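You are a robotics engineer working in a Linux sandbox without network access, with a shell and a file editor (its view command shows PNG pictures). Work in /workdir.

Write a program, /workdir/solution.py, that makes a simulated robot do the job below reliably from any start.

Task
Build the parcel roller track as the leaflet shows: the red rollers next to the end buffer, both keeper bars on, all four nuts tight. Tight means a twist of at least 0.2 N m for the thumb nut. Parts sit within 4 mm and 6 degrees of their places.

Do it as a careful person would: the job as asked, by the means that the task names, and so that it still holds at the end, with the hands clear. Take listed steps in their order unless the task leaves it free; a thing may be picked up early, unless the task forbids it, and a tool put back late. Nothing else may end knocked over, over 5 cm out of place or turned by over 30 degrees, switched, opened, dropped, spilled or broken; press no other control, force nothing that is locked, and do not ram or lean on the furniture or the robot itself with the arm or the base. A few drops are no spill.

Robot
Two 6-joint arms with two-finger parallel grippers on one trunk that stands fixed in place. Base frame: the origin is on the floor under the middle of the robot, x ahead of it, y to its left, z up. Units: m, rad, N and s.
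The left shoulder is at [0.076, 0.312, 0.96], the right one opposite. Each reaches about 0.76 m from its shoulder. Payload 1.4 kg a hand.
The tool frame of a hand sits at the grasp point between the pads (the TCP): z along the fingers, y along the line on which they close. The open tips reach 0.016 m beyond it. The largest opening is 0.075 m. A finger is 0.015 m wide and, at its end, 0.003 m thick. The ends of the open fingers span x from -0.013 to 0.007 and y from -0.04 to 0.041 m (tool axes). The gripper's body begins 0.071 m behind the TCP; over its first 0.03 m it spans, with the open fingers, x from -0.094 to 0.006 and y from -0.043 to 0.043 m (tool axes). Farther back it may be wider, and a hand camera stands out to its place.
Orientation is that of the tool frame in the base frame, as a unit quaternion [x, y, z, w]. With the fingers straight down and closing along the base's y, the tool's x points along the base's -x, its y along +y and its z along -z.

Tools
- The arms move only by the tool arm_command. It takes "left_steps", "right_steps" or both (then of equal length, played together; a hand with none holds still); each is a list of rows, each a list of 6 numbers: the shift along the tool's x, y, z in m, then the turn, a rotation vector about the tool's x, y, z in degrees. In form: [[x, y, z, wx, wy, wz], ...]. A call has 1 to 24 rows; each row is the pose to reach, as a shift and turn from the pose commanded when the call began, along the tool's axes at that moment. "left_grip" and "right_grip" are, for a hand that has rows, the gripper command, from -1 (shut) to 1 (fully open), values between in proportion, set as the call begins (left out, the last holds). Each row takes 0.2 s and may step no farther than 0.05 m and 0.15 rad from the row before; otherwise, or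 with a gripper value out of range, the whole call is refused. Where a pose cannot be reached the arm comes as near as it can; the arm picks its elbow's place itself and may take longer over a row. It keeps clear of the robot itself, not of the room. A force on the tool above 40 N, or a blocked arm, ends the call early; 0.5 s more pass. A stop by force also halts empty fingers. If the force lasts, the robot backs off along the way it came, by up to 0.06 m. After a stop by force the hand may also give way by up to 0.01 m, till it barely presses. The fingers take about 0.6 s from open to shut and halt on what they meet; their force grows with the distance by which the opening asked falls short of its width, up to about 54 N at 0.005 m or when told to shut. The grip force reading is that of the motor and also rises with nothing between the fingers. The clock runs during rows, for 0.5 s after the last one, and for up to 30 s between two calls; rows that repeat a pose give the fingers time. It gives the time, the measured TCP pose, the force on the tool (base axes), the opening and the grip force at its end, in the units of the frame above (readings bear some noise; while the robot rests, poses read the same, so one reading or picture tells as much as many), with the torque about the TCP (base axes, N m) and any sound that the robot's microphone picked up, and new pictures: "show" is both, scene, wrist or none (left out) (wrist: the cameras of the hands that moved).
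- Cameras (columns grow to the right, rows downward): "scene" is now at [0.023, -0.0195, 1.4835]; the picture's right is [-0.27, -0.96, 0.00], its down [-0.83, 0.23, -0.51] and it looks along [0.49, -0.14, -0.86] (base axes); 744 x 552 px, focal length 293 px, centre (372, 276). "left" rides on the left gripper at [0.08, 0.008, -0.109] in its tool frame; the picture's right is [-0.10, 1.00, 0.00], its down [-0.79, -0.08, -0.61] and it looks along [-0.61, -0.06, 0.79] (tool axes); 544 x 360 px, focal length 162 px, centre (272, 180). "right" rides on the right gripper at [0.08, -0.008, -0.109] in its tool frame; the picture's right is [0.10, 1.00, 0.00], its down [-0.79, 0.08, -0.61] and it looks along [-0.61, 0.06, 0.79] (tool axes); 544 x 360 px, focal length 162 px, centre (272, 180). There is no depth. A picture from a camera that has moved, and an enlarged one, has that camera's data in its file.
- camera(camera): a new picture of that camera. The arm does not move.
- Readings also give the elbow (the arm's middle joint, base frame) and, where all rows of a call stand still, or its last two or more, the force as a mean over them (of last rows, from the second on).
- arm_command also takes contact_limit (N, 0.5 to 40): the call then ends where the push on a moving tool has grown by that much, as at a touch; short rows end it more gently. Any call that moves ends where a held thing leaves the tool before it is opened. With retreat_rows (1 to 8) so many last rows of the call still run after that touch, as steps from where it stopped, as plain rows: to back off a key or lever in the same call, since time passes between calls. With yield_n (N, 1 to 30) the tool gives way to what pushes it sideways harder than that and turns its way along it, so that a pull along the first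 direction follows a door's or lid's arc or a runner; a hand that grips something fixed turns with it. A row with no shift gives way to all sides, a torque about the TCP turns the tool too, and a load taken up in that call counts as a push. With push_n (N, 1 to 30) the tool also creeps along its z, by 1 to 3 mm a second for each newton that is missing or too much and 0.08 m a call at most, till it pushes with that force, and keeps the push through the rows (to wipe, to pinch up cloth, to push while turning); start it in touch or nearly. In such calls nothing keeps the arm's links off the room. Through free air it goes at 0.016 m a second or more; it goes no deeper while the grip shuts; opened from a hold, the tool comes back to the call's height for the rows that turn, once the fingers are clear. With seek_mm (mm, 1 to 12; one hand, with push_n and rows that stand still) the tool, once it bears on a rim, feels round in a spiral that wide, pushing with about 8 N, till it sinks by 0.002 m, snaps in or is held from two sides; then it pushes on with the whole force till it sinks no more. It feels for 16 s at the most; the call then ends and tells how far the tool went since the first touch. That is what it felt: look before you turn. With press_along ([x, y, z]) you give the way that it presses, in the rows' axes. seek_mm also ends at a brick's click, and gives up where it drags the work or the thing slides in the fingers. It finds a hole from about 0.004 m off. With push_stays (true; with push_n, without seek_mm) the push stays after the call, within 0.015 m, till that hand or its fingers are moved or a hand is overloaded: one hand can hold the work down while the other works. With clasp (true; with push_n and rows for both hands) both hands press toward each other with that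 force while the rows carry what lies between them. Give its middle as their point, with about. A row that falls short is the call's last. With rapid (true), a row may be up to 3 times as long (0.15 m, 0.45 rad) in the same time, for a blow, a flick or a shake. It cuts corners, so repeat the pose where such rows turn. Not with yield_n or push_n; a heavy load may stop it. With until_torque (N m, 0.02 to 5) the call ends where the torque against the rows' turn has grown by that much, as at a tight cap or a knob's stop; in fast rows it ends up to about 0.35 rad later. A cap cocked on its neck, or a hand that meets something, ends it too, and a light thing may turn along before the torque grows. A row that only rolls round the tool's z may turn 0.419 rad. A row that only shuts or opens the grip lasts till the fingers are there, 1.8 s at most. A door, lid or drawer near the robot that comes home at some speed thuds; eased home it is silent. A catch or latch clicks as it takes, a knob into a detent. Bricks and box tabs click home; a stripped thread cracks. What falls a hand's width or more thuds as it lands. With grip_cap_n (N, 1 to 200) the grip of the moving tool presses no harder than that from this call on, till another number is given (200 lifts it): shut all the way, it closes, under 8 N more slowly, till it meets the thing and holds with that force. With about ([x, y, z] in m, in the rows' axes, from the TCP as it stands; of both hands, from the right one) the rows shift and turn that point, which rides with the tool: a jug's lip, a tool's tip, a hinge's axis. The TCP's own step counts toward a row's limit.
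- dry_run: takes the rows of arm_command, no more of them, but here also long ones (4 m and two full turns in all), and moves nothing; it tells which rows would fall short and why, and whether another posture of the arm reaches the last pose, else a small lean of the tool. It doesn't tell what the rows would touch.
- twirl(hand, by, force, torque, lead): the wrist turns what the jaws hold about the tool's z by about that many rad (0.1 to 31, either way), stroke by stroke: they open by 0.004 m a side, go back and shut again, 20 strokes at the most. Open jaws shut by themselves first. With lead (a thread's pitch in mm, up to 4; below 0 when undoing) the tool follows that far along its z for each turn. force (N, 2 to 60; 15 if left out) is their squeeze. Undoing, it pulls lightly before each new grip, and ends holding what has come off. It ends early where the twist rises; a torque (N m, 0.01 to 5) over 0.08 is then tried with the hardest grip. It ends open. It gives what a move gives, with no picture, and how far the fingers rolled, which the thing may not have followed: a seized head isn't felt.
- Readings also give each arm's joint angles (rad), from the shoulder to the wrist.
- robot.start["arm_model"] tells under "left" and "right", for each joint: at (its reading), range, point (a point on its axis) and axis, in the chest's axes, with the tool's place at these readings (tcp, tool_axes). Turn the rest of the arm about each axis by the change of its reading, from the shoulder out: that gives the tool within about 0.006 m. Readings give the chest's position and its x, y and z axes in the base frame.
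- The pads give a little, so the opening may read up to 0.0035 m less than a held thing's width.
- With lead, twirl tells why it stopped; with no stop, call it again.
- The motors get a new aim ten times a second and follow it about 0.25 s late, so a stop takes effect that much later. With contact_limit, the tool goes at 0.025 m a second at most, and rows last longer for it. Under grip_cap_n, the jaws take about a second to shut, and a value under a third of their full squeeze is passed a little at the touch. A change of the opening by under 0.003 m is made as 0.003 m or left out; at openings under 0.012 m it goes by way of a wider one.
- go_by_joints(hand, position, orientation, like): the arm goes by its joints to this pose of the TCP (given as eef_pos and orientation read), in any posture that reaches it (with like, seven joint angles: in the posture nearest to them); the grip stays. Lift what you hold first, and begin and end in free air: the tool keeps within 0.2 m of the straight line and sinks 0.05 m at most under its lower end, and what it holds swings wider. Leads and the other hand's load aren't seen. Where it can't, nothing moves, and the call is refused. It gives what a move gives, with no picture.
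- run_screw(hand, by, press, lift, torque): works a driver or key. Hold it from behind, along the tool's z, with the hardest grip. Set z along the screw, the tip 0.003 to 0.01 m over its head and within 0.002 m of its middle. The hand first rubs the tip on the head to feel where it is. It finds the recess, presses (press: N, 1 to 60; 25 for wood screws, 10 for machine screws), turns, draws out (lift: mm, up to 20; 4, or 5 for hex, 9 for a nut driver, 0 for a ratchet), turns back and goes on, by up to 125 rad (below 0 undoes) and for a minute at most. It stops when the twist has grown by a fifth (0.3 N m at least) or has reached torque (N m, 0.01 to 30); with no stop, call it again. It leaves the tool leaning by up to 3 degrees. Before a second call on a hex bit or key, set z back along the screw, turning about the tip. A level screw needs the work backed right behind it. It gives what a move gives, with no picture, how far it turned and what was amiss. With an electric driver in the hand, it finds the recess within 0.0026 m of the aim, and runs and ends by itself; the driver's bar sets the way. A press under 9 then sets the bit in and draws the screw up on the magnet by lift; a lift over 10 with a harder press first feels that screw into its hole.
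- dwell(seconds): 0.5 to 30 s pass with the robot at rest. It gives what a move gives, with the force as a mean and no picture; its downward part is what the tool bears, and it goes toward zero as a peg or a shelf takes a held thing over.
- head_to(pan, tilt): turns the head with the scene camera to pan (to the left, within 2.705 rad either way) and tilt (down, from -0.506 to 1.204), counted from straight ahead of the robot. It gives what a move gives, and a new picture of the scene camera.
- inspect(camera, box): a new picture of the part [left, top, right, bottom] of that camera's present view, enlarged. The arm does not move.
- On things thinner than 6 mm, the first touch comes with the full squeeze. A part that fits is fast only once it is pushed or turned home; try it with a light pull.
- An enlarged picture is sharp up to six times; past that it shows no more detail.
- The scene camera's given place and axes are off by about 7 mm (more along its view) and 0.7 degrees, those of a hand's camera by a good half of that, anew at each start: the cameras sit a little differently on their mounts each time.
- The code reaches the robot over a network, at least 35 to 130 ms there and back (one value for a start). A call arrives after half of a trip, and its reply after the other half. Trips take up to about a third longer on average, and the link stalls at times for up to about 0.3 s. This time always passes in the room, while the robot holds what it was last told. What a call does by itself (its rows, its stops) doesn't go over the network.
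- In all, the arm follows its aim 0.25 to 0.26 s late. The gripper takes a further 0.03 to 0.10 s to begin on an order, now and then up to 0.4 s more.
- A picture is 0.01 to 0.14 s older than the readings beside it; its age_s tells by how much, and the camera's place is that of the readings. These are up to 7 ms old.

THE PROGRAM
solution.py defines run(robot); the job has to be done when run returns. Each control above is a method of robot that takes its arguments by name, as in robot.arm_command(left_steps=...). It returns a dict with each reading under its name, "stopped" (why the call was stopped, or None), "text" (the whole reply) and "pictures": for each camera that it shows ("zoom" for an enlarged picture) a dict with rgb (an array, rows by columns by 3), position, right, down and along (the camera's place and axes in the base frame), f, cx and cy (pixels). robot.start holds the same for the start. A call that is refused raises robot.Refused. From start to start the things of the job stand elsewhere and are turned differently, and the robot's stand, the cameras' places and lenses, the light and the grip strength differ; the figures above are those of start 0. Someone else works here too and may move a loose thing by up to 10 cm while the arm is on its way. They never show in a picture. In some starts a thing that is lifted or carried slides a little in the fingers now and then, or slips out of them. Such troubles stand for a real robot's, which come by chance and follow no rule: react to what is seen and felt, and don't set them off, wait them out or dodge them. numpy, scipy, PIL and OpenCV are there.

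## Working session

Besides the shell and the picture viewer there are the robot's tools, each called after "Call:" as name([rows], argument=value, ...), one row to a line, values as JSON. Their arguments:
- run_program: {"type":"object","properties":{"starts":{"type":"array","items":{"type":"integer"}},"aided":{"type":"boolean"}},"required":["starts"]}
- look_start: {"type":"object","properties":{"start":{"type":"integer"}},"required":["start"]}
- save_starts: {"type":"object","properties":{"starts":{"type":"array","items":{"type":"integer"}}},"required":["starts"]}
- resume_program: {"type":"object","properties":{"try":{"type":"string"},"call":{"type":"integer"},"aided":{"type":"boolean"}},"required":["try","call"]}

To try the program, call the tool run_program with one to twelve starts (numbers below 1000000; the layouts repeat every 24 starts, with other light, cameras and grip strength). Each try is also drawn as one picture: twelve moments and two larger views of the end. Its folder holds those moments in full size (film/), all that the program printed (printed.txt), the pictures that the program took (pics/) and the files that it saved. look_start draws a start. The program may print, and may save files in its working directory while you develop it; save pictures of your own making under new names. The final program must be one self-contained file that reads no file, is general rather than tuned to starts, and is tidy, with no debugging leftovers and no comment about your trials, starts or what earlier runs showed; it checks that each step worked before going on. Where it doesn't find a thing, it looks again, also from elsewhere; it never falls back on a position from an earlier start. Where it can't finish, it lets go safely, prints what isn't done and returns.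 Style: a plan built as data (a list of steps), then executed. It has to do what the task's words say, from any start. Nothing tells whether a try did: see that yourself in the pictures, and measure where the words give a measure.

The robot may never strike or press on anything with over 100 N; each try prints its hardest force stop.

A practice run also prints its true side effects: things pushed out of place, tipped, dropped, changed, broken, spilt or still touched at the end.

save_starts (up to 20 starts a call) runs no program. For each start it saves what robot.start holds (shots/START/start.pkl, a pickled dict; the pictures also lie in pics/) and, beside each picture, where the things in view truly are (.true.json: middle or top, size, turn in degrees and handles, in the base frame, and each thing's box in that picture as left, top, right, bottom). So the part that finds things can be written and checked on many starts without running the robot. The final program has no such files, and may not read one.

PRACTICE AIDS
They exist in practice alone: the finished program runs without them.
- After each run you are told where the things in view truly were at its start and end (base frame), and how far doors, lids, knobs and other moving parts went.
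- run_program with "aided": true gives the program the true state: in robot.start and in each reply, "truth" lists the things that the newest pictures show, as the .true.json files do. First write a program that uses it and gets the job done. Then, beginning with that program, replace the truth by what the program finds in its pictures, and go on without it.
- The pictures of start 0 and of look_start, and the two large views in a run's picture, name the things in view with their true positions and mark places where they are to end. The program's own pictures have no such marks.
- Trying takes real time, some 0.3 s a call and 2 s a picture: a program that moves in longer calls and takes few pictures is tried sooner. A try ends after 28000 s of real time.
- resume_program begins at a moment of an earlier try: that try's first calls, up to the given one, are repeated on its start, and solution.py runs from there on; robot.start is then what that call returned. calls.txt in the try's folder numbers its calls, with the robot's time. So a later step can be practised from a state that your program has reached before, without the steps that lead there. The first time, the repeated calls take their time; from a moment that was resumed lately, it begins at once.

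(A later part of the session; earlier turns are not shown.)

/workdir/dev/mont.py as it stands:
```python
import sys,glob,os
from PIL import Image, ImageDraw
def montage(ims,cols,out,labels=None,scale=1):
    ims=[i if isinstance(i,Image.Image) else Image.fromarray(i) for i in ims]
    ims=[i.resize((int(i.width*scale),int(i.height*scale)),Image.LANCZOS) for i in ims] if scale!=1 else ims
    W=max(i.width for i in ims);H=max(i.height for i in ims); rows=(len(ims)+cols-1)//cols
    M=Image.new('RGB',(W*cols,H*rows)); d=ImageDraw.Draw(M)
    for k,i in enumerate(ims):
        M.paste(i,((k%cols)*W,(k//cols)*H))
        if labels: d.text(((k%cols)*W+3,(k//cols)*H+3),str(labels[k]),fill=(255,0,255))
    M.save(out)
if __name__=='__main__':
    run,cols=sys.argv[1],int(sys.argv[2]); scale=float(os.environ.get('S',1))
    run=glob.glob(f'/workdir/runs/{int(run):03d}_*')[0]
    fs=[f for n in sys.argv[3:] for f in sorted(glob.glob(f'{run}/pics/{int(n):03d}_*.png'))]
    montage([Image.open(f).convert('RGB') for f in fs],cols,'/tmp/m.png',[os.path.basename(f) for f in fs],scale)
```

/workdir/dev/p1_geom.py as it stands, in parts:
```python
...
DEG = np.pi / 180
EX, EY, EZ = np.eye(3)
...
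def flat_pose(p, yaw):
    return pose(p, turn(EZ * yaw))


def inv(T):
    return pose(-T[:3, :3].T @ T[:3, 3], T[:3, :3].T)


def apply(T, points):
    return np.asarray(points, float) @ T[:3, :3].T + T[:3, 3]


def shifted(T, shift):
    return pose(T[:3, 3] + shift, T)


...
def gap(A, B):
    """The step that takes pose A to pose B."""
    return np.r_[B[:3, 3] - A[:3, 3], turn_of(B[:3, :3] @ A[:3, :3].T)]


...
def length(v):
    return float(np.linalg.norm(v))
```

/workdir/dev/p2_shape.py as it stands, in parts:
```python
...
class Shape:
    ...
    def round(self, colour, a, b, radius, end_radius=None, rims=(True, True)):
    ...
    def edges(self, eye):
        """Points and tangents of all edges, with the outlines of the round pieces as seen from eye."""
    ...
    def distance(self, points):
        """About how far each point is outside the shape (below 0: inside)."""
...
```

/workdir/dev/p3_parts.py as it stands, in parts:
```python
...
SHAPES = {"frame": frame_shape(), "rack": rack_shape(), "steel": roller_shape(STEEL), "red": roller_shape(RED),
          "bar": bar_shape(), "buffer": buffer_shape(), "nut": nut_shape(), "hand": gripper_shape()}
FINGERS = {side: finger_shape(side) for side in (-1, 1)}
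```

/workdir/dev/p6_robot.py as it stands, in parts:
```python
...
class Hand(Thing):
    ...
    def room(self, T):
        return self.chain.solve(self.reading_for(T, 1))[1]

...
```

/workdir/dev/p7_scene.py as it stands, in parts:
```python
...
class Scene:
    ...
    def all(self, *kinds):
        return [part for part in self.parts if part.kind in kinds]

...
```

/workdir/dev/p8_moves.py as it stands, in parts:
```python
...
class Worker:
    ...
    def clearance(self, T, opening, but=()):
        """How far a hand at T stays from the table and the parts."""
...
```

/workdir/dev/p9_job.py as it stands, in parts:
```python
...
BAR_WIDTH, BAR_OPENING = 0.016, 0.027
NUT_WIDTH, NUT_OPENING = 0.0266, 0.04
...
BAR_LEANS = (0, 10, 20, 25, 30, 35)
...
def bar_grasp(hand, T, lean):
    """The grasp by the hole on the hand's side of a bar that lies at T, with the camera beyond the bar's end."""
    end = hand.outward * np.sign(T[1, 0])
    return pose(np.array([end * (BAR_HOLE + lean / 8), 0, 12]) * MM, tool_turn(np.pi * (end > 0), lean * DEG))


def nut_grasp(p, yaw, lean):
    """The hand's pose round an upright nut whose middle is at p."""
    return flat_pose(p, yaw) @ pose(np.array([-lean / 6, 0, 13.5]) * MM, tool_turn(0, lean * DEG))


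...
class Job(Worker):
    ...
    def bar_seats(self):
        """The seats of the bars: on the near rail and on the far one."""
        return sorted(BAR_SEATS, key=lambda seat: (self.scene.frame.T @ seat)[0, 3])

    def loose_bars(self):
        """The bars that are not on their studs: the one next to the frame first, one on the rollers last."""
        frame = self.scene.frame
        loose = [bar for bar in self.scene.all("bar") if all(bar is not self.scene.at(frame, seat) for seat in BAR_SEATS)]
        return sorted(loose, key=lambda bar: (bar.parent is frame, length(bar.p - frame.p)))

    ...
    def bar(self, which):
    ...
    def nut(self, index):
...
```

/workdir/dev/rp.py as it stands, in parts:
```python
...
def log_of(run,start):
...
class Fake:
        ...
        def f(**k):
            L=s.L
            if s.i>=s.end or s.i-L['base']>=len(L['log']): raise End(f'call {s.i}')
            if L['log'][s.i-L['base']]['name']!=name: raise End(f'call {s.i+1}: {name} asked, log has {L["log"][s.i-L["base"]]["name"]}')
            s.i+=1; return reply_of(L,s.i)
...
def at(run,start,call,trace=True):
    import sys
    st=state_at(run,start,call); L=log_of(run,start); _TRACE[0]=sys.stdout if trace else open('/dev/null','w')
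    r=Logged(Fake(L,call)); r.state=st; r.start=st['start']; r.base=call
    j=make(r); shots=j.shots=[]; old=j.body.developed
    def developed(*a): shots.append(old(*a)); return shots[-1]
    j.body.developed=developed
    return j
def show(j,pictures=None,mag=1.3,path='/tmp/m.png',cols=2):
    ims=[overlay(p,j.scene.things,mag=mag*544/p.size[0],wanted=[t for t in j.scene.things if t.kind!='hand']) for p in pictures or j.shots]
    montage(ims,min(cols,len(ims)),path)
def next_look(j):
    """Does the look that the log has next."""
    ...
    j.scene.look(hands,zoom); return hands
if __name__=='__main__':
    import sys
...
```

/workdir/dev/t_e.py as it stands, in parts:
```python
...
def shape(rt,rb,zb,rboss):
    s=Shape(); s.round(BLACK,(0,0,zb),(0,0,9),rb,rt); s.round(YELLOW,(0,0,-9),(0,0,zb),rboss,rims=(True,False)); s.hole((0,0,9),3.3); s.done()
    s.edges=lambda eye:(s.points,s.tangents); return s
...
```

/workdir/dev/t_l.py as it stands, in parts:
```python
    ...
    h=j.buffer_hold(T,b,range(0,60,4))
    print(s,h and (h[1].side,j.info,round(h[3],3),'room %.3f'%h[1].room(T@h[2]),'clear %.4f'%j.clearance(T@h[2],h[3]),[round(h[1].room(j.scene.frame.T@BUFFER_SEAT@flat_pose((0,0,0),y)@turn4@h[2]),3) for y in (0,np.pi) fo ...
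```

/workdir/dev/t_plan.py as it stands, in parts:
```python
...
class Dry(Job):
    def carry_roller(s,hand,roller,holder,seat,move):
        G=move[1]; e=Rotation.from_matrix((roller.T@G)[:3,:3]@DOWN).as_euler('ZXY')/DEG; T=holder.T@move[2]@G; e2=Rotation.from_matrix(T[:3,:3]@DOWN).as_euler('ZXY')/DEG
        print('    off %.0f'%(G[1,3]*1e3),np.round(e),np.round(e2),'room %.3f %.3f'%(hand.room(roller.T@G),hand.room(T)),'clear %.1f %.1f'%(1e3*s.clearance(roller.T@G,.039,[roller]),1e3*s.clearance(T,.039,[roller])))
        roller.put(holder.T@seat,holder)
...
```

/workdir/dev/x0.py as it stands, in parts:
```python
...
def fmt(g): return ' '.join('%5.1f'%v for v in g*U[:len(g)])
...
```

View /tmp/m.png

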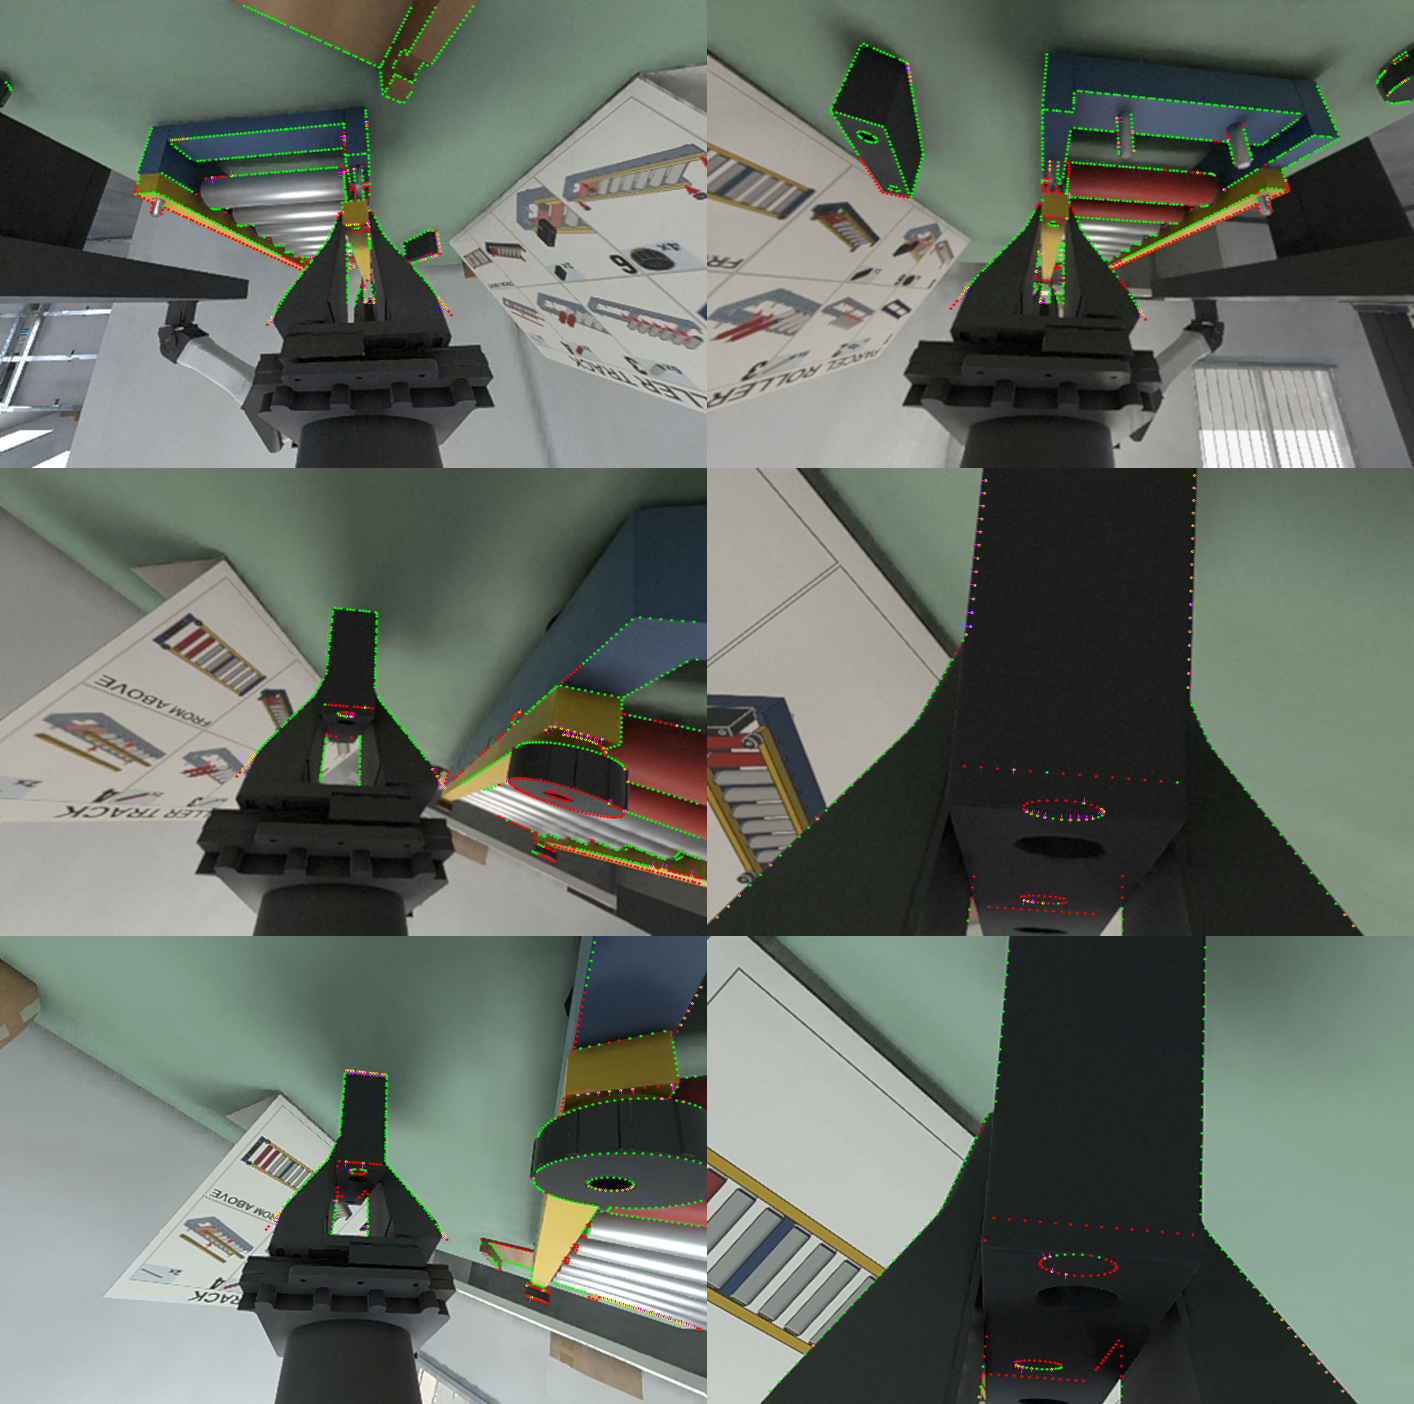

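```bash
cd /workdir/dev; sed -n '/MARK thumb nut 4/,/MARK end buf/p' ../runs/023_start3/trace.txt | cut -c1-230 | head -32; echo; sed -n '/MARK thumb nut 3/,/MARK thumb nut 4/p' ../runs/023_start5/trace.txt | cut -c1-200 | head -64
```

```text
 514  939.2 MARK thumb nut 4 on and tight
 514  939.2 take nut(0.393 -0.353 0.749 131) right tilt 10
 517  945.9   look r[  0.0   0.3   0.1  -0.0   0.0  -0.0] frame 28/41 bar 6/8 bar 0/0 rack 270/277 nut 59/60
 519  948.4 STOP stopped in row 3 (right hand): the force on the tool passed its limit at 40 N (the readings are from after the stop); the commanded pose is now the me
 519  948.4 TROUBLE a move was stopped in row 3 (right hand): the force on the tool passed its limit at 40 N (the readings are from after the stop); the commanded pose is now the measured one
 519  948.4 MARK free hands
 523  953.8 survey missing [] frame(0.495 -0.108 0.740 -90) rack(0.569 0.218 0.740 94) rack(0.556 -0.478 0.740 97) buffer(0.695 -0.262 0.765 138) nut(0.393 -0.353 0.749 131) | load ste red ste ste ste ste red ste bar bar nut nut n
 523  953.8 take nut(0.393 -0.353 0.749 131) right tilt 10
 525  962.8   look r[  0.2   0.1   0.2  -0.0   0.0  -0.0] frame 32/41 bar 4/7 bar 0/0 rack 271/275 nut 59/61
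 529  967.1   taken [  0.1  -1.3   1.8  -1.5  -1.5   0.4] 0.0257
 532  971.2   look r[ -1.1  -0.4  -0.5  -0.1  -0.0  -0.1] frame 134/151 bar 63/66 bar 61/70 rack 0/0 nut 50/53[  0.3   0.4   1.3  -0.0  -1.6  -0.0]
 533  972.4   miss  -1.9   0.2  19.4 F [ 0.  -0.5  1.6]
 535  972.4   look r[  0.2  -0.0   1.5   0.3  -0.4  -0.0] frame 164/180 bar 74/79 bar 162/193[  1.2  -0.3   1.1  -0.0  -0.1   0.1] rack 0/0 nut 139/169[  0.2  -0.1  -0.9  -0.2   0.1   0.0]
 536  973.9   miss  -0.4  -1.7  14.1 F [ 9.3  1.4 -0.9]
 538  976.0   miss  -1.8   0.0  17.1 F [ 2.5 -0.6 -0.6]
 540  976.0   look r[ -0.2  -0.2  -0.5  -0.1   0.2  -0.0] frame 168/193 bar 78/81 bar 143/182 rack 0/0 nut 139/169[  0.3   0.1  -0.5  -0.4   0.2   0.1]
 541  977.4   miss  -0.2   0.5  13.7 F [ 1.5 -0.9 -0.4]
 542  978.2   miss   0.1  -1.0   8.6 F [ 1.3 -0.6  0.3]
 542  978.2   let go nut 
 545  980.1   look r[  0.8   0.1   0.3  -0.3  -0.3  -0.0] frame 145/164 bar 70/81 bar 59/75 rack 0/0 nut 55/65[  0.1  -0.0  -2.5   0.0   0.2   0.0]
 552  994.0   look r[ -0.1   1.0  -0.1   0.1  -0.2   0.3] frame 103/111 bar 115/120 bar 51/55 rack 24/40 nut 57/62
 554  999.8   look r[ -0.7   1.1  -1.1  -0.2   0.6   0.1] frame 151/172 bar 63/76 bar 34/43 rack 0/0 nut 56/60
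 568 1046.0   look r[  0.4  -1.7  -0.3  -0.1  -0.1  -0.2] frame 156/178 bar 62/78 bar 35/47 rack 0/0 nut 53/59
 585 1110.0   look r[  0.1   1.5   0.3   0.1  -0.2   0.2] frame 154/180 bar 56/78 bar 33/45 rack 0/0 nut 57/62
 602 1175.2   look r[  0.4  -1.9   0.5   0.1  -0.1  -0.3] frame 155/182 bar 45/76 bar 36/43 rack 0/0 nut 52/61
 604 1178.3 STOP stopped in row 4 (right hand): the torque grew by the amount asked; the commanded pose is now the measured one
 608 1180.7   look r[ -0.5   0.2  -0.1   0.1   0.1   0.1] frame 197/242 bar 47/80 bar 99/128 rack 0/0 nut 170/197
 615 1187.1   twist True 0.53 asked 0.48 h 0.8
 617 1189.1 MARK end buffer

 445  783.4 MARK thumb nut 3 on and tight
 445  783.4 take nut(0.350 0.128 0.749 29) left tilt 30
 448  791.3   look l[ -1.4   1.4   0.1  -0.1   0.5  -0.2] frame 12/46 bar 156/195 rack 75/99 bar 2/50 nut 54/54
 451  795.0   taken [  1.8  -1.0   1.5  -0.5  -0.1  -0.0] 0.0254
 454  798.7   look l[ -1.7  -2.7   0.7  -0.3  -0.5  -0.5] frame 50/64[  1.6   1.3  -0.0  -0.0   0.0  -0.3] bar 0/0 rack 142/186 bar 169/179[ -1.5   2.1  -2.1   0.0  -0.3  -0.2] nut 48/64[ -1.8  -0.3  
 455  800.0   miss  -0.9   0.9  22.7 F [-0.1 -0.4  1.1]
 457  800.0   look l[ -0.1  -0.4  -0.5  -0.0   0.2   0.2] frame 49/78 bar 0/0 rack 371/431 bar 214/245[ -1.4   0.0  -0.6   0.0   0.1  -0.1] nut 188/209[  1.6   0.2  -2.5   0.2  -0.9  -0.1]
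 458  801.2   miss  -0.0   0.7  14.7 F [ 7.  -3.8  1.4]
 459  802.0   miss  -0.5   0.1  13.5 F [-5.   2.7  3.3]
 461  804.1   miss  -2.0   0.4  20.0 F [ 1.6 -0.8  0.7]
 463  804.1   look l[  0.3   0.3   0.2   0.1   0.1  -0.0] frame 49/79 bar 0/0 rack 360/424 bar 214/252 nut 186/206[  0.1  -0.0  -0.2   0.1   0.1  -0.1]
 464  805.4   miss  -0.2   0.6  15.3 F [ 7.6 -4.9  0.7]
 465  806.6   miss  -0.4  -0.6  14.6 F [ 7.4 -4.8  4.2]
 467  808.6   miss   1.3   0.2  24.8 F [ 7.2 -4.8  1.6]
 469  808.6   look l[ -0.3   0.6  -2.2   0.0   0.5   0.0] frame 48/80 bar 0/0 rack 375/442 bar 154/225 nut 190/209[  0.0   0.0  -0.1  -0.0   0.0   0.0]
 470  809.9   miss  -0.7   2.0  13.3 F [ 7.3 -4.1  1.4]
 472  811.7   miss   1.2  -1.9  24.5 F [ 6.3 -4.2  0.7]
 474  811.7   look l[ -0.0   0.0   0.5   0.1  -0.5   0.0] frame 47/79 bar 0/0 rack 394/459 bar 179/207 nut 187/208[ -0.0  -0.0  -0.0   0.1   0.5  -0.1]
 475  813.0   miss  -0.9  -2.5  17.4 F [ 5.8 -4.4 -0.3]
 477  814.7   miss   1.2   0.1  27.0 F [ 4.2 -2.3  0.7]
 479  814.7   look l[  0.5   0.9   1.3   0.1  -0.4   0.0] frame 45/75 bar 0/0 rack 389/456 bar 161/190 nut 184/209[  0.0   0.0  -0.0  -0.0   0.1   0.0]
 480  816.2   miss   0.4  -0.4  16.1 F [ 2.  -1.3  0.3]
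 481  817.1   miss   0.9   0.2  13.4 F [ 3.5 -2.7  6.4]
 483  819.1   miss  -0.7  -0.1  23.2 F [ 2.6 -1.2  0. ]
 485  819.1   look l[ -0.3  -1.5  -0.6  -0.1   0.2   0.0] frame 48/77 bar 0/0 rack 376/439 bar 210/244 nut 184/206[ -0.0  -0.0   0.0   0.0  -0.0  -0.0]
 486  820.3   miss  -0.8  -0.0  14.8 F [ 1.6 -1.2 -0.2]
 487  821.3   miss  -0.3  -0.1  13.9 F [ 5.8 -3.5  3.7]
 489  823.3   miss   0.0   0.1  24.9 F [-6.   3.4 -0.5]
 491  823.3   look l[  0.1  -0.2   0.7   0.0  -0.0  -0.0] frame 45/75 bar 0/0 rack 395/452 bar 162/187 nut 188/210[ -0.0   0.0   0.1  -0.1  -0.0   0.0]
 492  824.5   miss   0.1  -0.8  16.1 F [ 3.5 -3.2  0.9]
 493  825.5   miss   1.1  -0.7  14.2 F [ 3.4 -3.1  5.3]
 495  827.6   miss  -0.3   3.2  19.3 F [ 2.8 -1.5  0.2]
 497  827.6   look l[  0.8   2.3  -0.8  -0.0   0.1   0.2] frame 49/80 bar 0/0 rack 359/429 bar 207/246 nut 187/208[  0.0  -0.0  -0.1   0.0   0.1  -0.0]
 498  828.9   miss   1.3  -3.1  20.4 F [ 5.8 -3.3  0.5]
 500  830.6   miss  -1.0  -1.2  20.1 F [ 4.7 -3.1  0.8]
 502  830.6   look l[ -0.8  -2.2  -0.1  -0.1  -0.1  -0.1] frame 51/80 bar 0/0 rack 365/424 bar 226/260 nut 185/208[  0.0  -0.0  -0.0  -0.0  -0.0   0.0]
 503  832.2   miss  -0.9   0.0  14.4 F [ 2.4 -0.9  0.2]
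 504  833.0   miss  -0.2  -0.1  12.9 F [-1.2 -0.8  5.3]
 506  835.1   miss  -2.0  -1.7  17.7 F [ 8.8 -5.2 -0.7]
 508  835.1   look l[  1.4   2.5  -0.7   0.0   0.2   0.4] frame 70/82 bar 0/0 rack 365/430 bar 149/219[  0.6   2.1   0.1   0.0  -0.2  -0.1] nut 188/209[ -0.0  -0.0   0.1   0.0  -0.0  -0.0]
 509  836.7   miss   0.3   2.8  15.6 F [ 7.4 -4.9 -0.2]
 510  837.7   miss   1.4   1.3  12.3 F [-1.5  0.1 -0.3]
 511  838.9 TROUBLE the nut does not go onto its pins
 511  838.9 MARK free hands
 514  842.6   look l[  0.1   0.4   1.5   0.1  -0.0  -0.1] frame 17/40 bar 128/199 rack 87/120 bar 1/46 nut 0/0 nut 53/63[ -0.7  -0.4   1.3   0.2   0.4  -0.1]
 514  842.6 TROUBLE the table is not where it was (0 of 0 edge points)
 518  848.4 survey missing [] frame(0.470 -0.102 0.740 -89) rack(0.535 0.260 0.740 114) rack(0.514 -0.453 0.740 -93) buffer(0.648 -0.220 0.765 178) nut(0.365 -0.348 0.749 130) nut(0.353 0.133 0.749 5)
 518  848.4 take nut(0.353 0.133 0.749 5) left tilt 30
 520  859.2   look l[ -0.5   0.8   0.0   0.0   0.1   0.2] frame 22/50 bar 144/188 bar 2/37 rack 82/105 nut 53/54
 523  862.6   taken [ -0.6   0.1   1.0  -0.0  -0.1   0.1] 0.0257
 526  866.5   look l[  0.5  -2.8   0.1  -0.3  -0.4  -0.3] frame 61/67[  0.3   1.5  -0.0  -0.0   0.0   0.2] bar 0/0 bar 142/148 rack 145/190 nut 45/60[ -1.5  -0.1   0.2  -0.1   2.2   0.1]
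 527  867.7   miss  -0.9   2.5  16.6 F [ 7.4 -4.4 -0.3]
 529  867.7   look l[ -0.0   1.0  -1.8   0.1   0.5   0.3] frame 70/103 bar 0/0 bar 147/225 rack 346/401 nut 193/212[  1.6   0.1  -2.4  -0.1  -0.7   0.1]
 530  869.4   miss  -1.7   0.8  13.3 F [-1.1 -0.6  0.1]
 532  871.1   miss   0.5  -1.4  27.3 F [ 2.  -1.3  0.1]
 534  871.1   look l[  0.5  -0.4   1.0   0.1  -0.3  -0.0] frame 75/109 bar 0/0 bar 169/180 rack 382/440 nut 189/210[  0.0  -0.0  -0.1   0.1   0.0  -0.0]
 535  872.9   miss  -1.5  -0.1  13.4 F [ 1.1 -0.2  1.3]
 536  873.6   miss   0.6   0.7   7.7 F [ 1.6 -1.1 -0.2]
 536  873.6   let go nut 
 539  875.4   look l[ -0.0   1.3  -0.6  -0.1  -0.1   0.1] frame 64/86 bar 0/0 bar 132/149 rack 137/189 nut 58/66
 544  883.9   look l[  0.5   1.0  -0.4   0.3   0.1  -0.2] frame 92/109 bar 26/55[ -0.0   1.1  -2.3   0.0  -0.2  -0.1] bar 6/29 rack 121/124 nut 53/63
 546  888.8   look l[  0.2  -0.2   1.2  -0.2  -0.1   0.3] frame 62/86 bar 0/0 bar 137/150 rack 133/188 nut 57/65
 560  930.5   look l[  0.1  -0.1  -0.1  -0.1  -0.0   0.0] frame 64/94 bar 0/0 bar 136/148 rack 132/192 nut 56/69
 577  977.9   look l[ -0.0  -0.4   0.1  -0.0  -0.0  -0.1] frame 64/95 bar 0/0 bar 136/147 rack 133/185 nut 56/64
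```

```bash
cd /workdir/dev; python3 rp.py 23:5:461 23:5:483 23:5:532 | cut -c1-250; python3 - <<'E'
from rp import *
L=log_of(23,3)
for c in (516,518,519,520):
    x=L['log'][c-1]; r=x['reply']; print(c,x['name'],{k:(np.round(v[-1],3),len(v)) if isinstance(v,list) else v for k,v in x['args'].items()},r['right_eef_pos'],r['right_force'],r['right_opening'],r['right_joint angles'])
print(L['log'][518]['reply']['text'][:400])
E
```

```text
 463    0.0   look l[  0.3   0.3   0.2   0.1   0.1  -0.0] frame 49/79 bar 0/0 rack 360/424 bar 214/252 nut 186/206[  0.1  -0.0  -0.2   0.1   0.1  -0.1]
 485    0.0   look l[ -0.3  -1.5  -0.6  -0.1   0.2   0.0] frame 48/77 bar 0/0 rack 376/439 bar 210/244 nut 184/206[ -0.0  -0.0   0.0   0.0  -0.0  -0.0]
 534    0.0   look l[  0.5  -0.4   1.0   0.1  -0.3  -0.0] frame 75/109 bar 0/0 bar 169/180 rack 382/440 nut 189/210[  0.0  -0.0  -0.1   0.1   0.0  -0.0]
516 arm_command {'right_steps': (array([ -0.041,   0.167,   0.211, -14.444,   0.51 , -72.152]), 13), 'right_grip': 0.06666666666666665} [0.389, -0.3593, 0.793] [-0.3, -0.2, 1.2] 0.04 [-0.141, 0.445, 0.0, 2.054, 0.529, 1.417, -1.047]
518 arm_command {'right_steps': (array([ 0.002,  0.004,  0.003, -0.226,  0.103,  3.631]), 1)} [0.3843, -0.3572, 0.7885] [-1.9, -0.1, -0.1] 0.04 [-0.141, 0.456, 0.0, 2.061, 0.522, 1.415, -0.995]
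519 arm_command {'right_steps': (array([ 0.006, -0.001,  0.029,  0.348, -0.144,  0.54 ]), 3)} [0.3856, -0.3579, 0.7651] [-0.3, 0.5, 0.9] 0.04 [-0.145, 0.517, 0.0, 2.086, 0.431, 1.414, -0.991]
520 arm_command {'right_steps': (array([0., 0., 0., 0., 0., 0.]), 1), 'right_grip': 0.06666666666666665} [0.3855, -0.3579, 0.765] [0.6, -0.2, 0.7] 0.04 [-0.145, 0.517, 0.0, 2.086, 0.431, 1.415, -0.99]
time: 948.4
left_eef_pos: [0.2343, 0.4624, 0.986]
left_orientation: [-0.273, 0.956, 0.023, 0.105]
left_force: [0.8, 0.9, -1.1]
left_torque: [0.04, 0.02, 0.0]
left_opening: 0.0396
left_finger_force: 0.1
left_joint angles: [-0.754, -0.157, 0.0, 1.93, 1.161, 1.517, -0.192]
left_elbow: [0.0449, 0.285, 1.2211]
right_eef_pos: [0.3856, -0.3579, 0.7651]
right_orientation: [-0.412, 0.906, 0.036, 0.088]
rig
```

View /tmp/m.png

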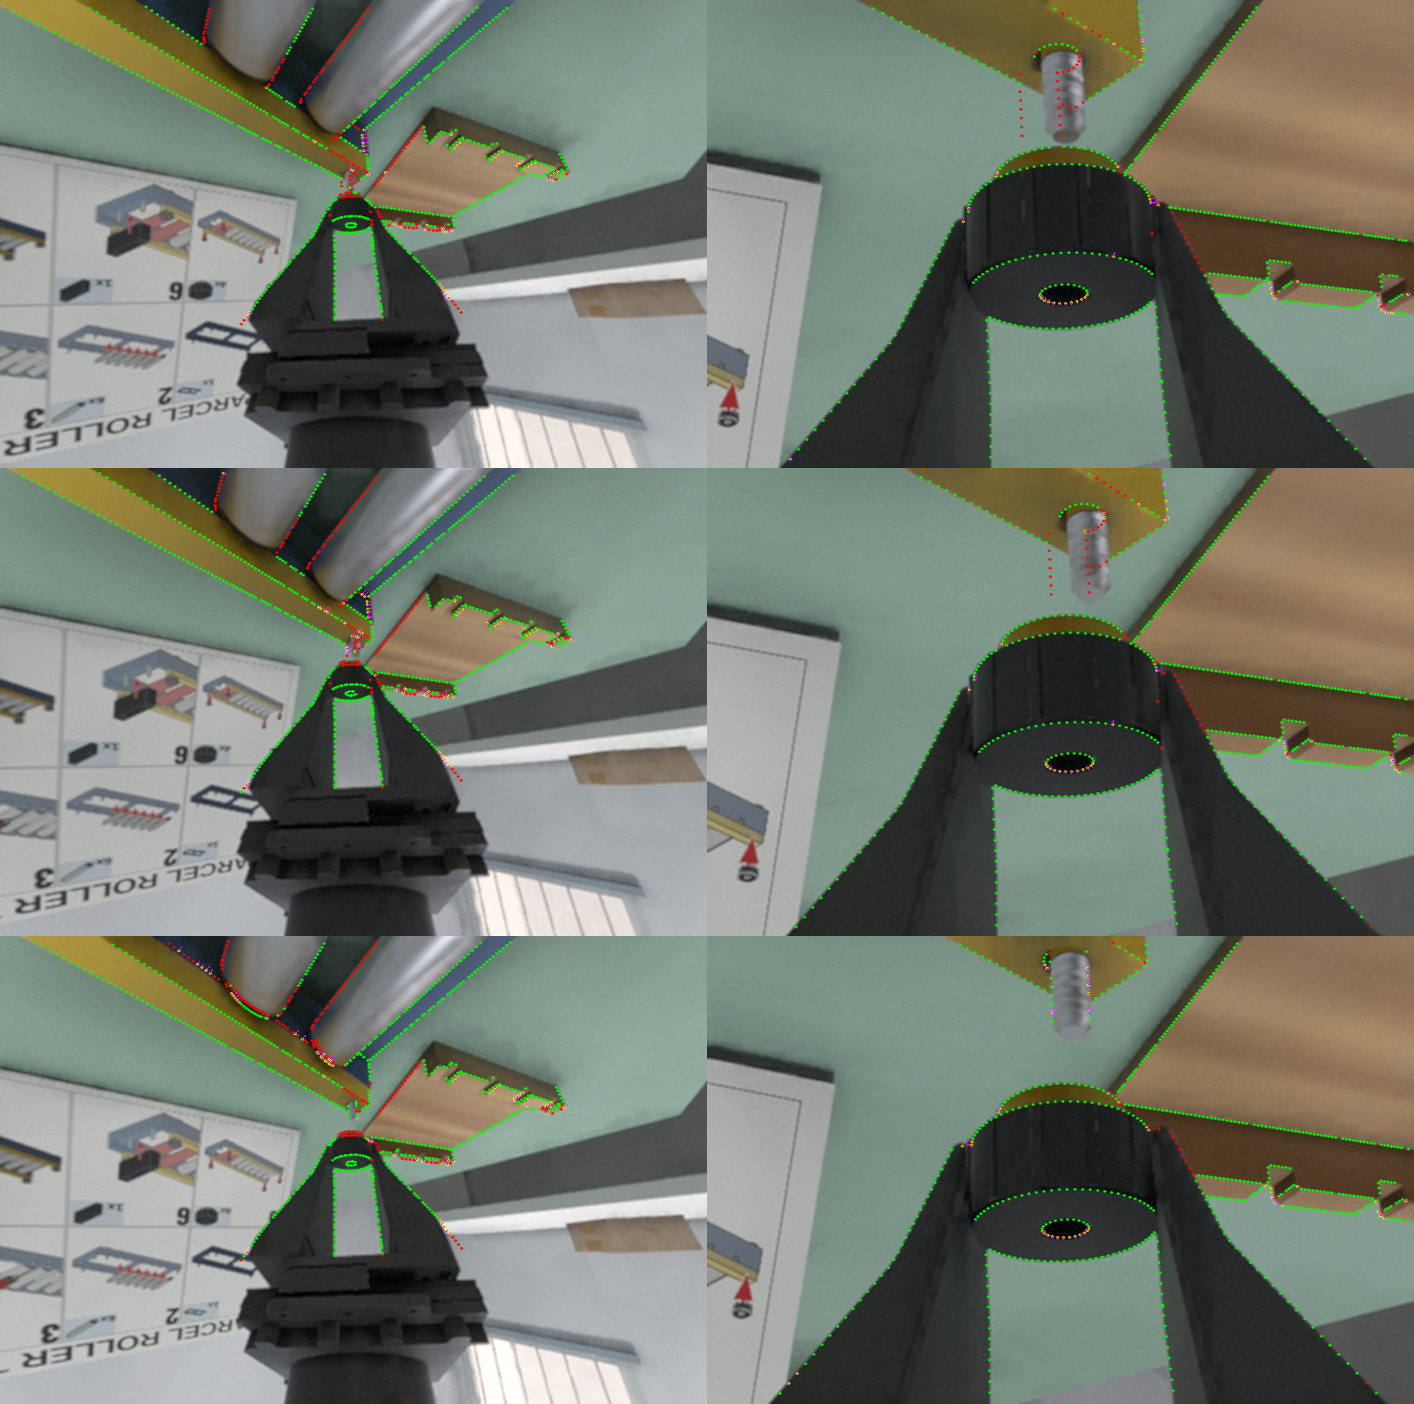

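```bash
cd /workdir/dev; cat > t_m.py <<'E'
from rp import *
def dense(j,T,opening,but=()):
    out=[]
    for part in j.scene.parts:
        if part in but or length(part.p-T[:3,3])>0.35: continue
        P=apply(inv(T)@part.T,part.shape.edges(apply(inv(part.T),T[:3,3]))[0])
        d=min(FINGERS[s].distance(P-EY*s*opening/2).min() for s in FINGERS); g=SHAPES['hand'].distance(P).min()
        out.append((round(min(d,g)*1e3,1),part.kind,'finger' if d<g else 'body'))
    return min(out)
if __name__=='__main__':
    j=at(23,3,514); h=j.hands[1]; nut=[n for n in j.scene.all('nut') if n.parent is j.scene.table][0]
    for lean in (10,):
      for yaw in range(-120,121,15):
        T=nut_grasp(nut.p,yaw*DEG,lean); print(lean,yaw,'room %.3f'%h.room(T),'clear %.1f'%(j.clearance(T,NUT_OPENING,[nut])*1e3),dense(j,T,NUT_OPENING,[nut]))
    j=at(23,3,519); h=j.hands[1]; print(h.p, j.clearance(h.T,0.04), dense(j,h.T,0.04), j.clearance(shifted(h.T,-0.004*EZ),0.04), dense(j,shifted(h.T,-0.004*EZ),0.04))
    print('--- 11'); j=at(23,11,187); bar=j.loose_bars()[0]; f=j.scene.frame
    for b in j.loose_bars(): print(b.p,b.parent.kind)
    seat=j.bar_seats()[0]; seat = seat @ flat_pose((0, 0, 0), np.pi * (bar.T[:3, 0] @ f.T[:3, 0] < 0))
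    for h in j.hands:
        for lean in BAR_LEANS:
            G=bar_grasp(h,bar.T,lean); print(h.side,lean,[('%.3f'%h.room(T@G),'%.1f'%(j.clearance(T@G,BAR_OPENING,[bar])*1e3),dense(j,T@G,BAR_OPENING,[bar])) for T in (bar.T,f.T@seat)])
    print('--- 5'); j=at(23,5,202); bar=j.loose_bars()[0]; f=j.scene.frame; print(f.p,bar.p)
    seat=j.bar_seats()[1]; seat = seat @ flat_pose((0, 0, 0), np.pi * (bar.T[:3, 0] @ f.T[:3, 0] < 0))
    for h in j.hands:
        for lean in BAR_LEANS:
            G=bar_grasp(h,bar.T,lean); print(h.side,lean,[('%.3f'%h.room(T@G),'%.1f'%(j.clearance(T@G,BAR_OPENING,[bar])*1e3),dense(j,T@G,BAR_OPENING,[bar])) for T in (bar.T,f.T@seat)])
E
python3 t_m.py | sed 's/np.float64//g'
```

```text
10 -120 room 0.040 clear 5.6 ((22.9), 'frame', 'finger')
10 -105 room 0.086 clear 5.6 ((21.5), 'frame', 'finger')
10 -90 room 0.131 clear 5.6 ((17.9), 'frame', 'finger')
10 -75 room 0.164 clear 5.6 ((8.8), 'frame', 'finger')
10 -60 room 0.164 clear 4.0 ((3.1), 'frame', 'finger')
10 -45 room 0.164 clear 3.9 ((2.6), 'frame', 'finger')
10 -30 room 0.164 clear 3.1 ((4.2), 'frame', 'finger')
10 -15 room 0.164 clear 3.6 ((3.5), 'frame', 'finger')
10 0 room 0.164 clear 1.5 ((0.4), 'frame', 'finger')
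10 15 room 0.164 clear -0.9 ((-2.5), 'frame', 'finger')
10 30 room 0.164 clear 3.7 ((2.6), 'nut', 'finger')
10 45 room 0.164 clear 5.6 ((8.6), 'frame', 'finger')
10 60 room 0.139 clear 5.6 ((10.7), 'frame', 'finger')
10 75 room 0.094 clear 5.6 ((5.8), 'frame', 'finger')
10 90 room 0.049 clear 2.4 ((1.4), 'frame', 'finger')
10 105 room 0.003 clear -0.9 ((-3.1), 'frame', 'finger')
10 120 room -0.043 clear 1.7 ((1.2), 'frame', 'finger')
[ 0.3928 -0.3542  0.7681] 0.006421531451464624 ((6.4), 'nut', 'finger') 0.006421531451523476 ((6.2), 'nut', 'finger')
--- 11
[ 0.4648 -0.0316  0.7481] table
[ 0.5651 -0.0368  0.8016] frame
left 0 [('0.100', '4.0', ((11.3), 'frame', 'body')), ('0.042', '5.6', ((5.6), 'frame', 'finger'))]
left 10 [('0.120', '3.1', ((13.1), 'frame', 'body')), ('0.057', '5.6', ((5.6), 'frame', 'finger'))]
left 20 [('0.138', '2.7', ((16.8), 'frame', 'body')), ('0.071', '5.6', ((5.6), 'frame', 'finger'))]
left 25 [('0.146', '2.8', ((19.4), 'frame', 'body')), ('0.077', '5.6', ((5.6), 'frame', 'finger'))]
left 30 [('0.150', '2.9', ((22.4), 'frame', 'body')), ('0.082', '5.6', ((5.6), 'frame', 'finger'))]
left 35 [('0.146', '3.2', ((24.2), 'frame', 'finger')), ('0.087', '5.6', ((5.6), 'frame', 'finger'))]
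right 0 [('0.114', '-2.4', ((-0.8), 'frame', 'finger')), ('0.070', '5.6', ((5.6), 'frame', 'finger'))]
right 10 [('0.104', '-2.0', ((-1.9), 'frame', 'finger')), ('0.078', '5.6', ((5.6), 'frame', 'finger'))]
right 20 [('0.091', '-0.7', ((-1.3), 'frame', 'finger')), ('0.082', '5.6', ((5.6), 'frame', 'finger'))]
right 25 [('0.084', '-1.8', ((-0.9), 'frame', 'finger')), ('0.084', '5.6', ((5.6), 'frame', 'finger'))]
right 30 [('0.077', '-0.5', ((-1.6), 'frame', 'finger')), ('0.084', '5.6', ((5.6), 'frame', 'finger'))]
right 35 [('0.070', '-2.2', ((-2.4), 'frame', 'finger')), ('0.079', '5.6', ((5.6), 'frame', 'finger'))]
--- 5
[ 0.4701 -0.1022  0.7398] [ 0.3429 -0.1054  0.7478]
left 0 [('0.140', '1.1', ((0.7), 'bar', 'finger')), ('-0.015', '5.6', ((5.6), 'frame', 'finger'))]
left 10 [('0.166', '0.6', ((-0.3), 'bar', 'finger')), ('0.003', '5.6', ((5.6), 'frame', 'finger'))]
left 20 [('0.177', '0.3', ((-1.5), 'bar', 'finger')), ('0.019', '5.6', ((5.6), 'frame', 'finger'))]
left 25 [('0.167', '0.2', ((-1.7), 'bar', 'finger')), ('0.027', '5.6', ((5.6), 'frame', 'finger'))]
left 30 [('0.158', '0.3', ((-1.6), 'bar', 'finger')), ('0.034', '5.6', ((5.6), 'frame', 'finger'))]
left 35 [('0.151', '0.2', ((-1.9), 'bar', 'finger')), ('0.040', '5.6', ((5.6), 'frame', 'finger'))]
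right 0 [('0.119', '4.0', ((11.3), 'frame', 'body')), ('0.025', '5.6', ((5.6), 'frame', 'finger'))]
right 10 [('0.101', '3.1', ((14.9), 'frame', 'body')), ('0.027', '5.6', ((5.6), 'frame', 'finger'))]
right 20 [('0.082', '2.7', ((19.4), 'bar', 'finger')), ('0.026', '5.6', ((5.6), 'frame', 'finger'))]
right 25 [('0.072', '2.8', ((20.1), 'bar', 'finger')), ('0.025', '5.6', ((5.6), 'frame', 'finger'))]
right 30 [('0.061', '2.9', ((21.0), 'bar', 'finger')), ('0.023', '5.6', ((5.6), 'frame', 'finger'))]
right 35 [('0.049', '3.2', ((22.0), 'bar', 'finger')), ('0.020', '5.6', ((5.6), 'frame', 'finger'))]
```

```bash
cd /workdir/dev; python3 - <<'E'
from rp import *
L=log_of(23,3)
for c in (516,518,519,524,526,527,528,529):
    x=L['log'][c-1]; r=x['reply']; print(c,x['name'],{k:(np.round(v[-1],3),len(v)) if isinstance(v,list) else v for k,v in x['args'].items()},r['right_eef_pos'],r['right_force'],r['right_torque'],r['right_opening'])
for c in (516,518):
    j=at(23,3,c); h=j.hands[1]; print(c,fmt(gap(h.aim,h.read)),h.p)
j=at(23,3,516); next_look(j); show(j,mag=2)
E
```

```text
516 arm_command {'right_steps': (array([ -0.041,   0.167,   0.211, -14.444,   0.51 , -72.152]), 13), 'right_grip': 0.06666666666666665} [0.389, -0.3593, 0.793] [-0.3, -0.2, 1.2] [-0.02, 0.04, 0.0] 0.04
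518 arm_command {'right_steps': (array([ 0.002,  0.004,  0.003, -0.226,  0.103,  3.631]), 1)} [0.3843, -0.3572, 0.7885] [-1.9, -0.1, -0.1] [-0.01, 0.02, -0.01] 0.04
519 arm_command {'right_steps': (array([ 0.006, -0.001,  0.029,  0.348, -0.144,  0.54 ]), 3)} [0.3856, -0.3579, 0.7651] [-0.3, 0.5, 0.9] [-0.05, -0.01, -0.03] 0.04
524 arm_command {'right_steps': (array([ -0.041,   0.167,   0.211, -14.443,   0.513, -72.152]), 14), 'right_grip': 0.06666666666666665} [0.3833, -0.3579, 0.7911] [0.1, -0.7, 1.1] [0.0, 0.01, 0.01] 0.04
526 arm_command {'right_steps': (array([ 0.005, -0.001,  0.032, -0.279, -0.05 , -0.293]), 4)} [0.3842, -0.3579, 0.764] [-2.5, -0.7, 5.4] [0.27, -0.2, 0.03] 0.0403
527 arm_command {'right_steps': (array([ 0.001, -0.   ,  0.005,  0.453, -0.229, -0.104]), 1)} [0.3851, -0.3574, 0.7638] [-2.9, -1.4, 8.8] [0.67, -0.32, 0.15] 0.0403
528 arm_command {'right_steps': (array([ 0.002,  0.   ,  0.004,  0.394, -0.02 ,  0.261]), 1)} [0.3851, -0.3568, 0.7622] [-2.9, -4.2, 14.8] [1.27, -0.68, 0.29] 0.0403
529 arm_command {'right_steps': (array([0., 0., 0., 0., 0., 0.]), 1), 'right_grip': -1.0} [0.3816, -0.3534, 0.761] [-2.6, 0.6, 12.4] [0.23, -0.21, 0.19] 0.0257
516   0.0   0.0   0.0   0.0   0.0   0.0 [ 0.3963 -0.3561  0.7957]
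518  -0.2   0.8  -0.9   0.0   0.3   0.6 [ 0.3917 -0.3536  0.7914]
 517    0.0   look r[  0.0   0.3   0.1  -0.0   0.0  -0.0] frame 28/41 bar 6/8 bar 0/0 rack 270/277 nut 59/60
```

View /tmp/m.png

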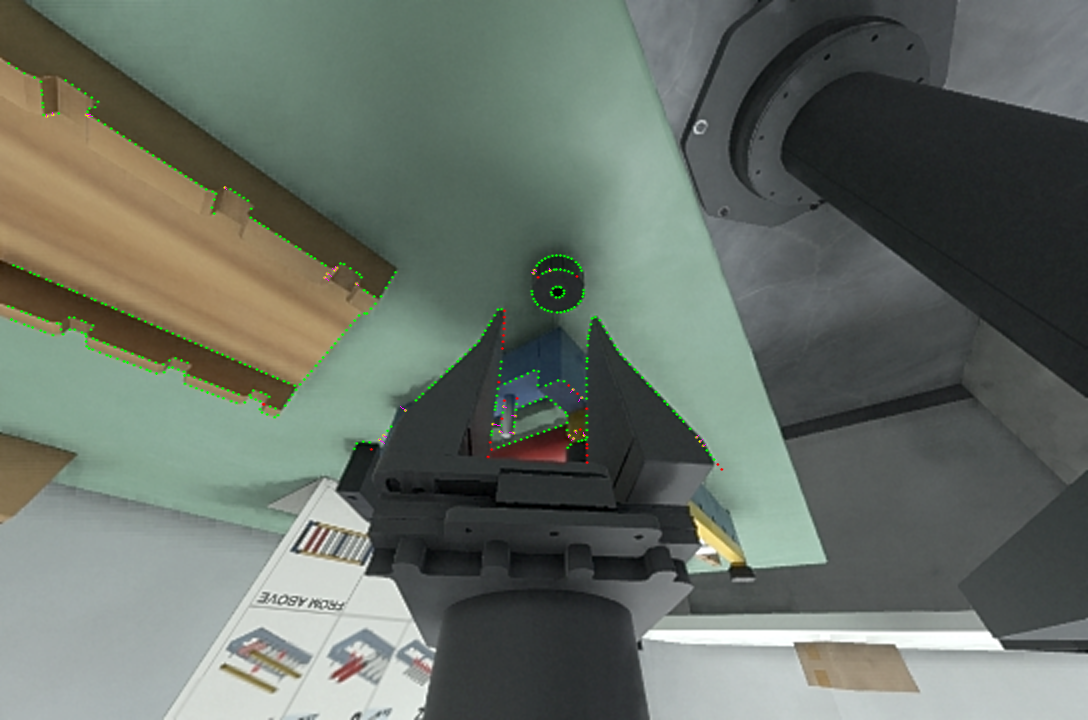

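```bash
cd /workdir/dev; python3 - <<'E'
from rp import *
j=at(23,3,527); h=j.hands[1]
for p in j.scene.parts:
    if p.kind in('nut','bar','frame') and p.shape.distance(apply(inv(p.T),[h.p]))[0]<0.12:
        P=apply(inv(h.T)@p.T,p.shape.points)*1e3
        P=P[(np.abs(P[:,1])<60)&(P[:,0]>-110)&(P[:,0]<20)]
        if len(P): k=np.argsort(P[:,2])[:1]; print(p.kind,p.p,P[k],P.min(0),P.max(0))
print(np.arccos(-h.T[2,2])/DEG,h.T[:3,0])
E
ls ../start0/pics; ls ../runs/023_start3/film | head -20
```

```text
frame [ 0.495  -0.108   0.7398] [[-39.1466   8.1106 -11.1522]] [-109.667   -59.0862  -11.1522] [-31.6383  59.8929  33.5008]
bar [ 0.4182 -0.0947  0.7916] [[-61.6028  29.2957 -22.0822]] [-109.6814   18.4405  -22.0822] [-58.4231  59.9397   2.7567]
nut [ 0.4197 -0.2813  0.8109] [[-65.5997  32.0649 -41.8349]] [-91.4433  18.6228 -41.8349] [-63.5077  44.9042 -20.4546]
nut [ 0.3929 -0.3531  0.7488] [[13.7852 -0.0586  6.9237]] [-12.0201 -13.172    6.9237] [16.0148 13.0883 28.5059]
9.958353036346184 [-0.6931 -0.6998 -0.1728]
000_left.json
000_left.png
000_right.json
000_right.png
000_scene.json
000_scene.png
00_0s.png
01_30s.png
02_79s.png
03_123s.png
04_191s.png
05_268s.png
06_423s.png
07_593s.png
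08_731s.png
09_857s.png
10_1063s.png
11_1219s.png
```

```bash
cd /workdir/dev; python3 - <<'E'
from PIL import Image
import glob
from mont import montage
ims=[]
for f in ['023_start3/film/05*','023_start3/film/06*','023_start1/film/06*','023_start5/film/07*','023_start5/film/09*','023_start1/film/02*']:
    im=Image.open(glob.glob('../runs/'+f)[0]).convert('RGB'); ims.append(im.crop((180,120,600,380)).resize((756,468),Image.LANCZOS).point(lambda v:255*(v/255)**0.6))
montage(ims,2,'/tmp/m.png')
E
```

```text
(no output)
```

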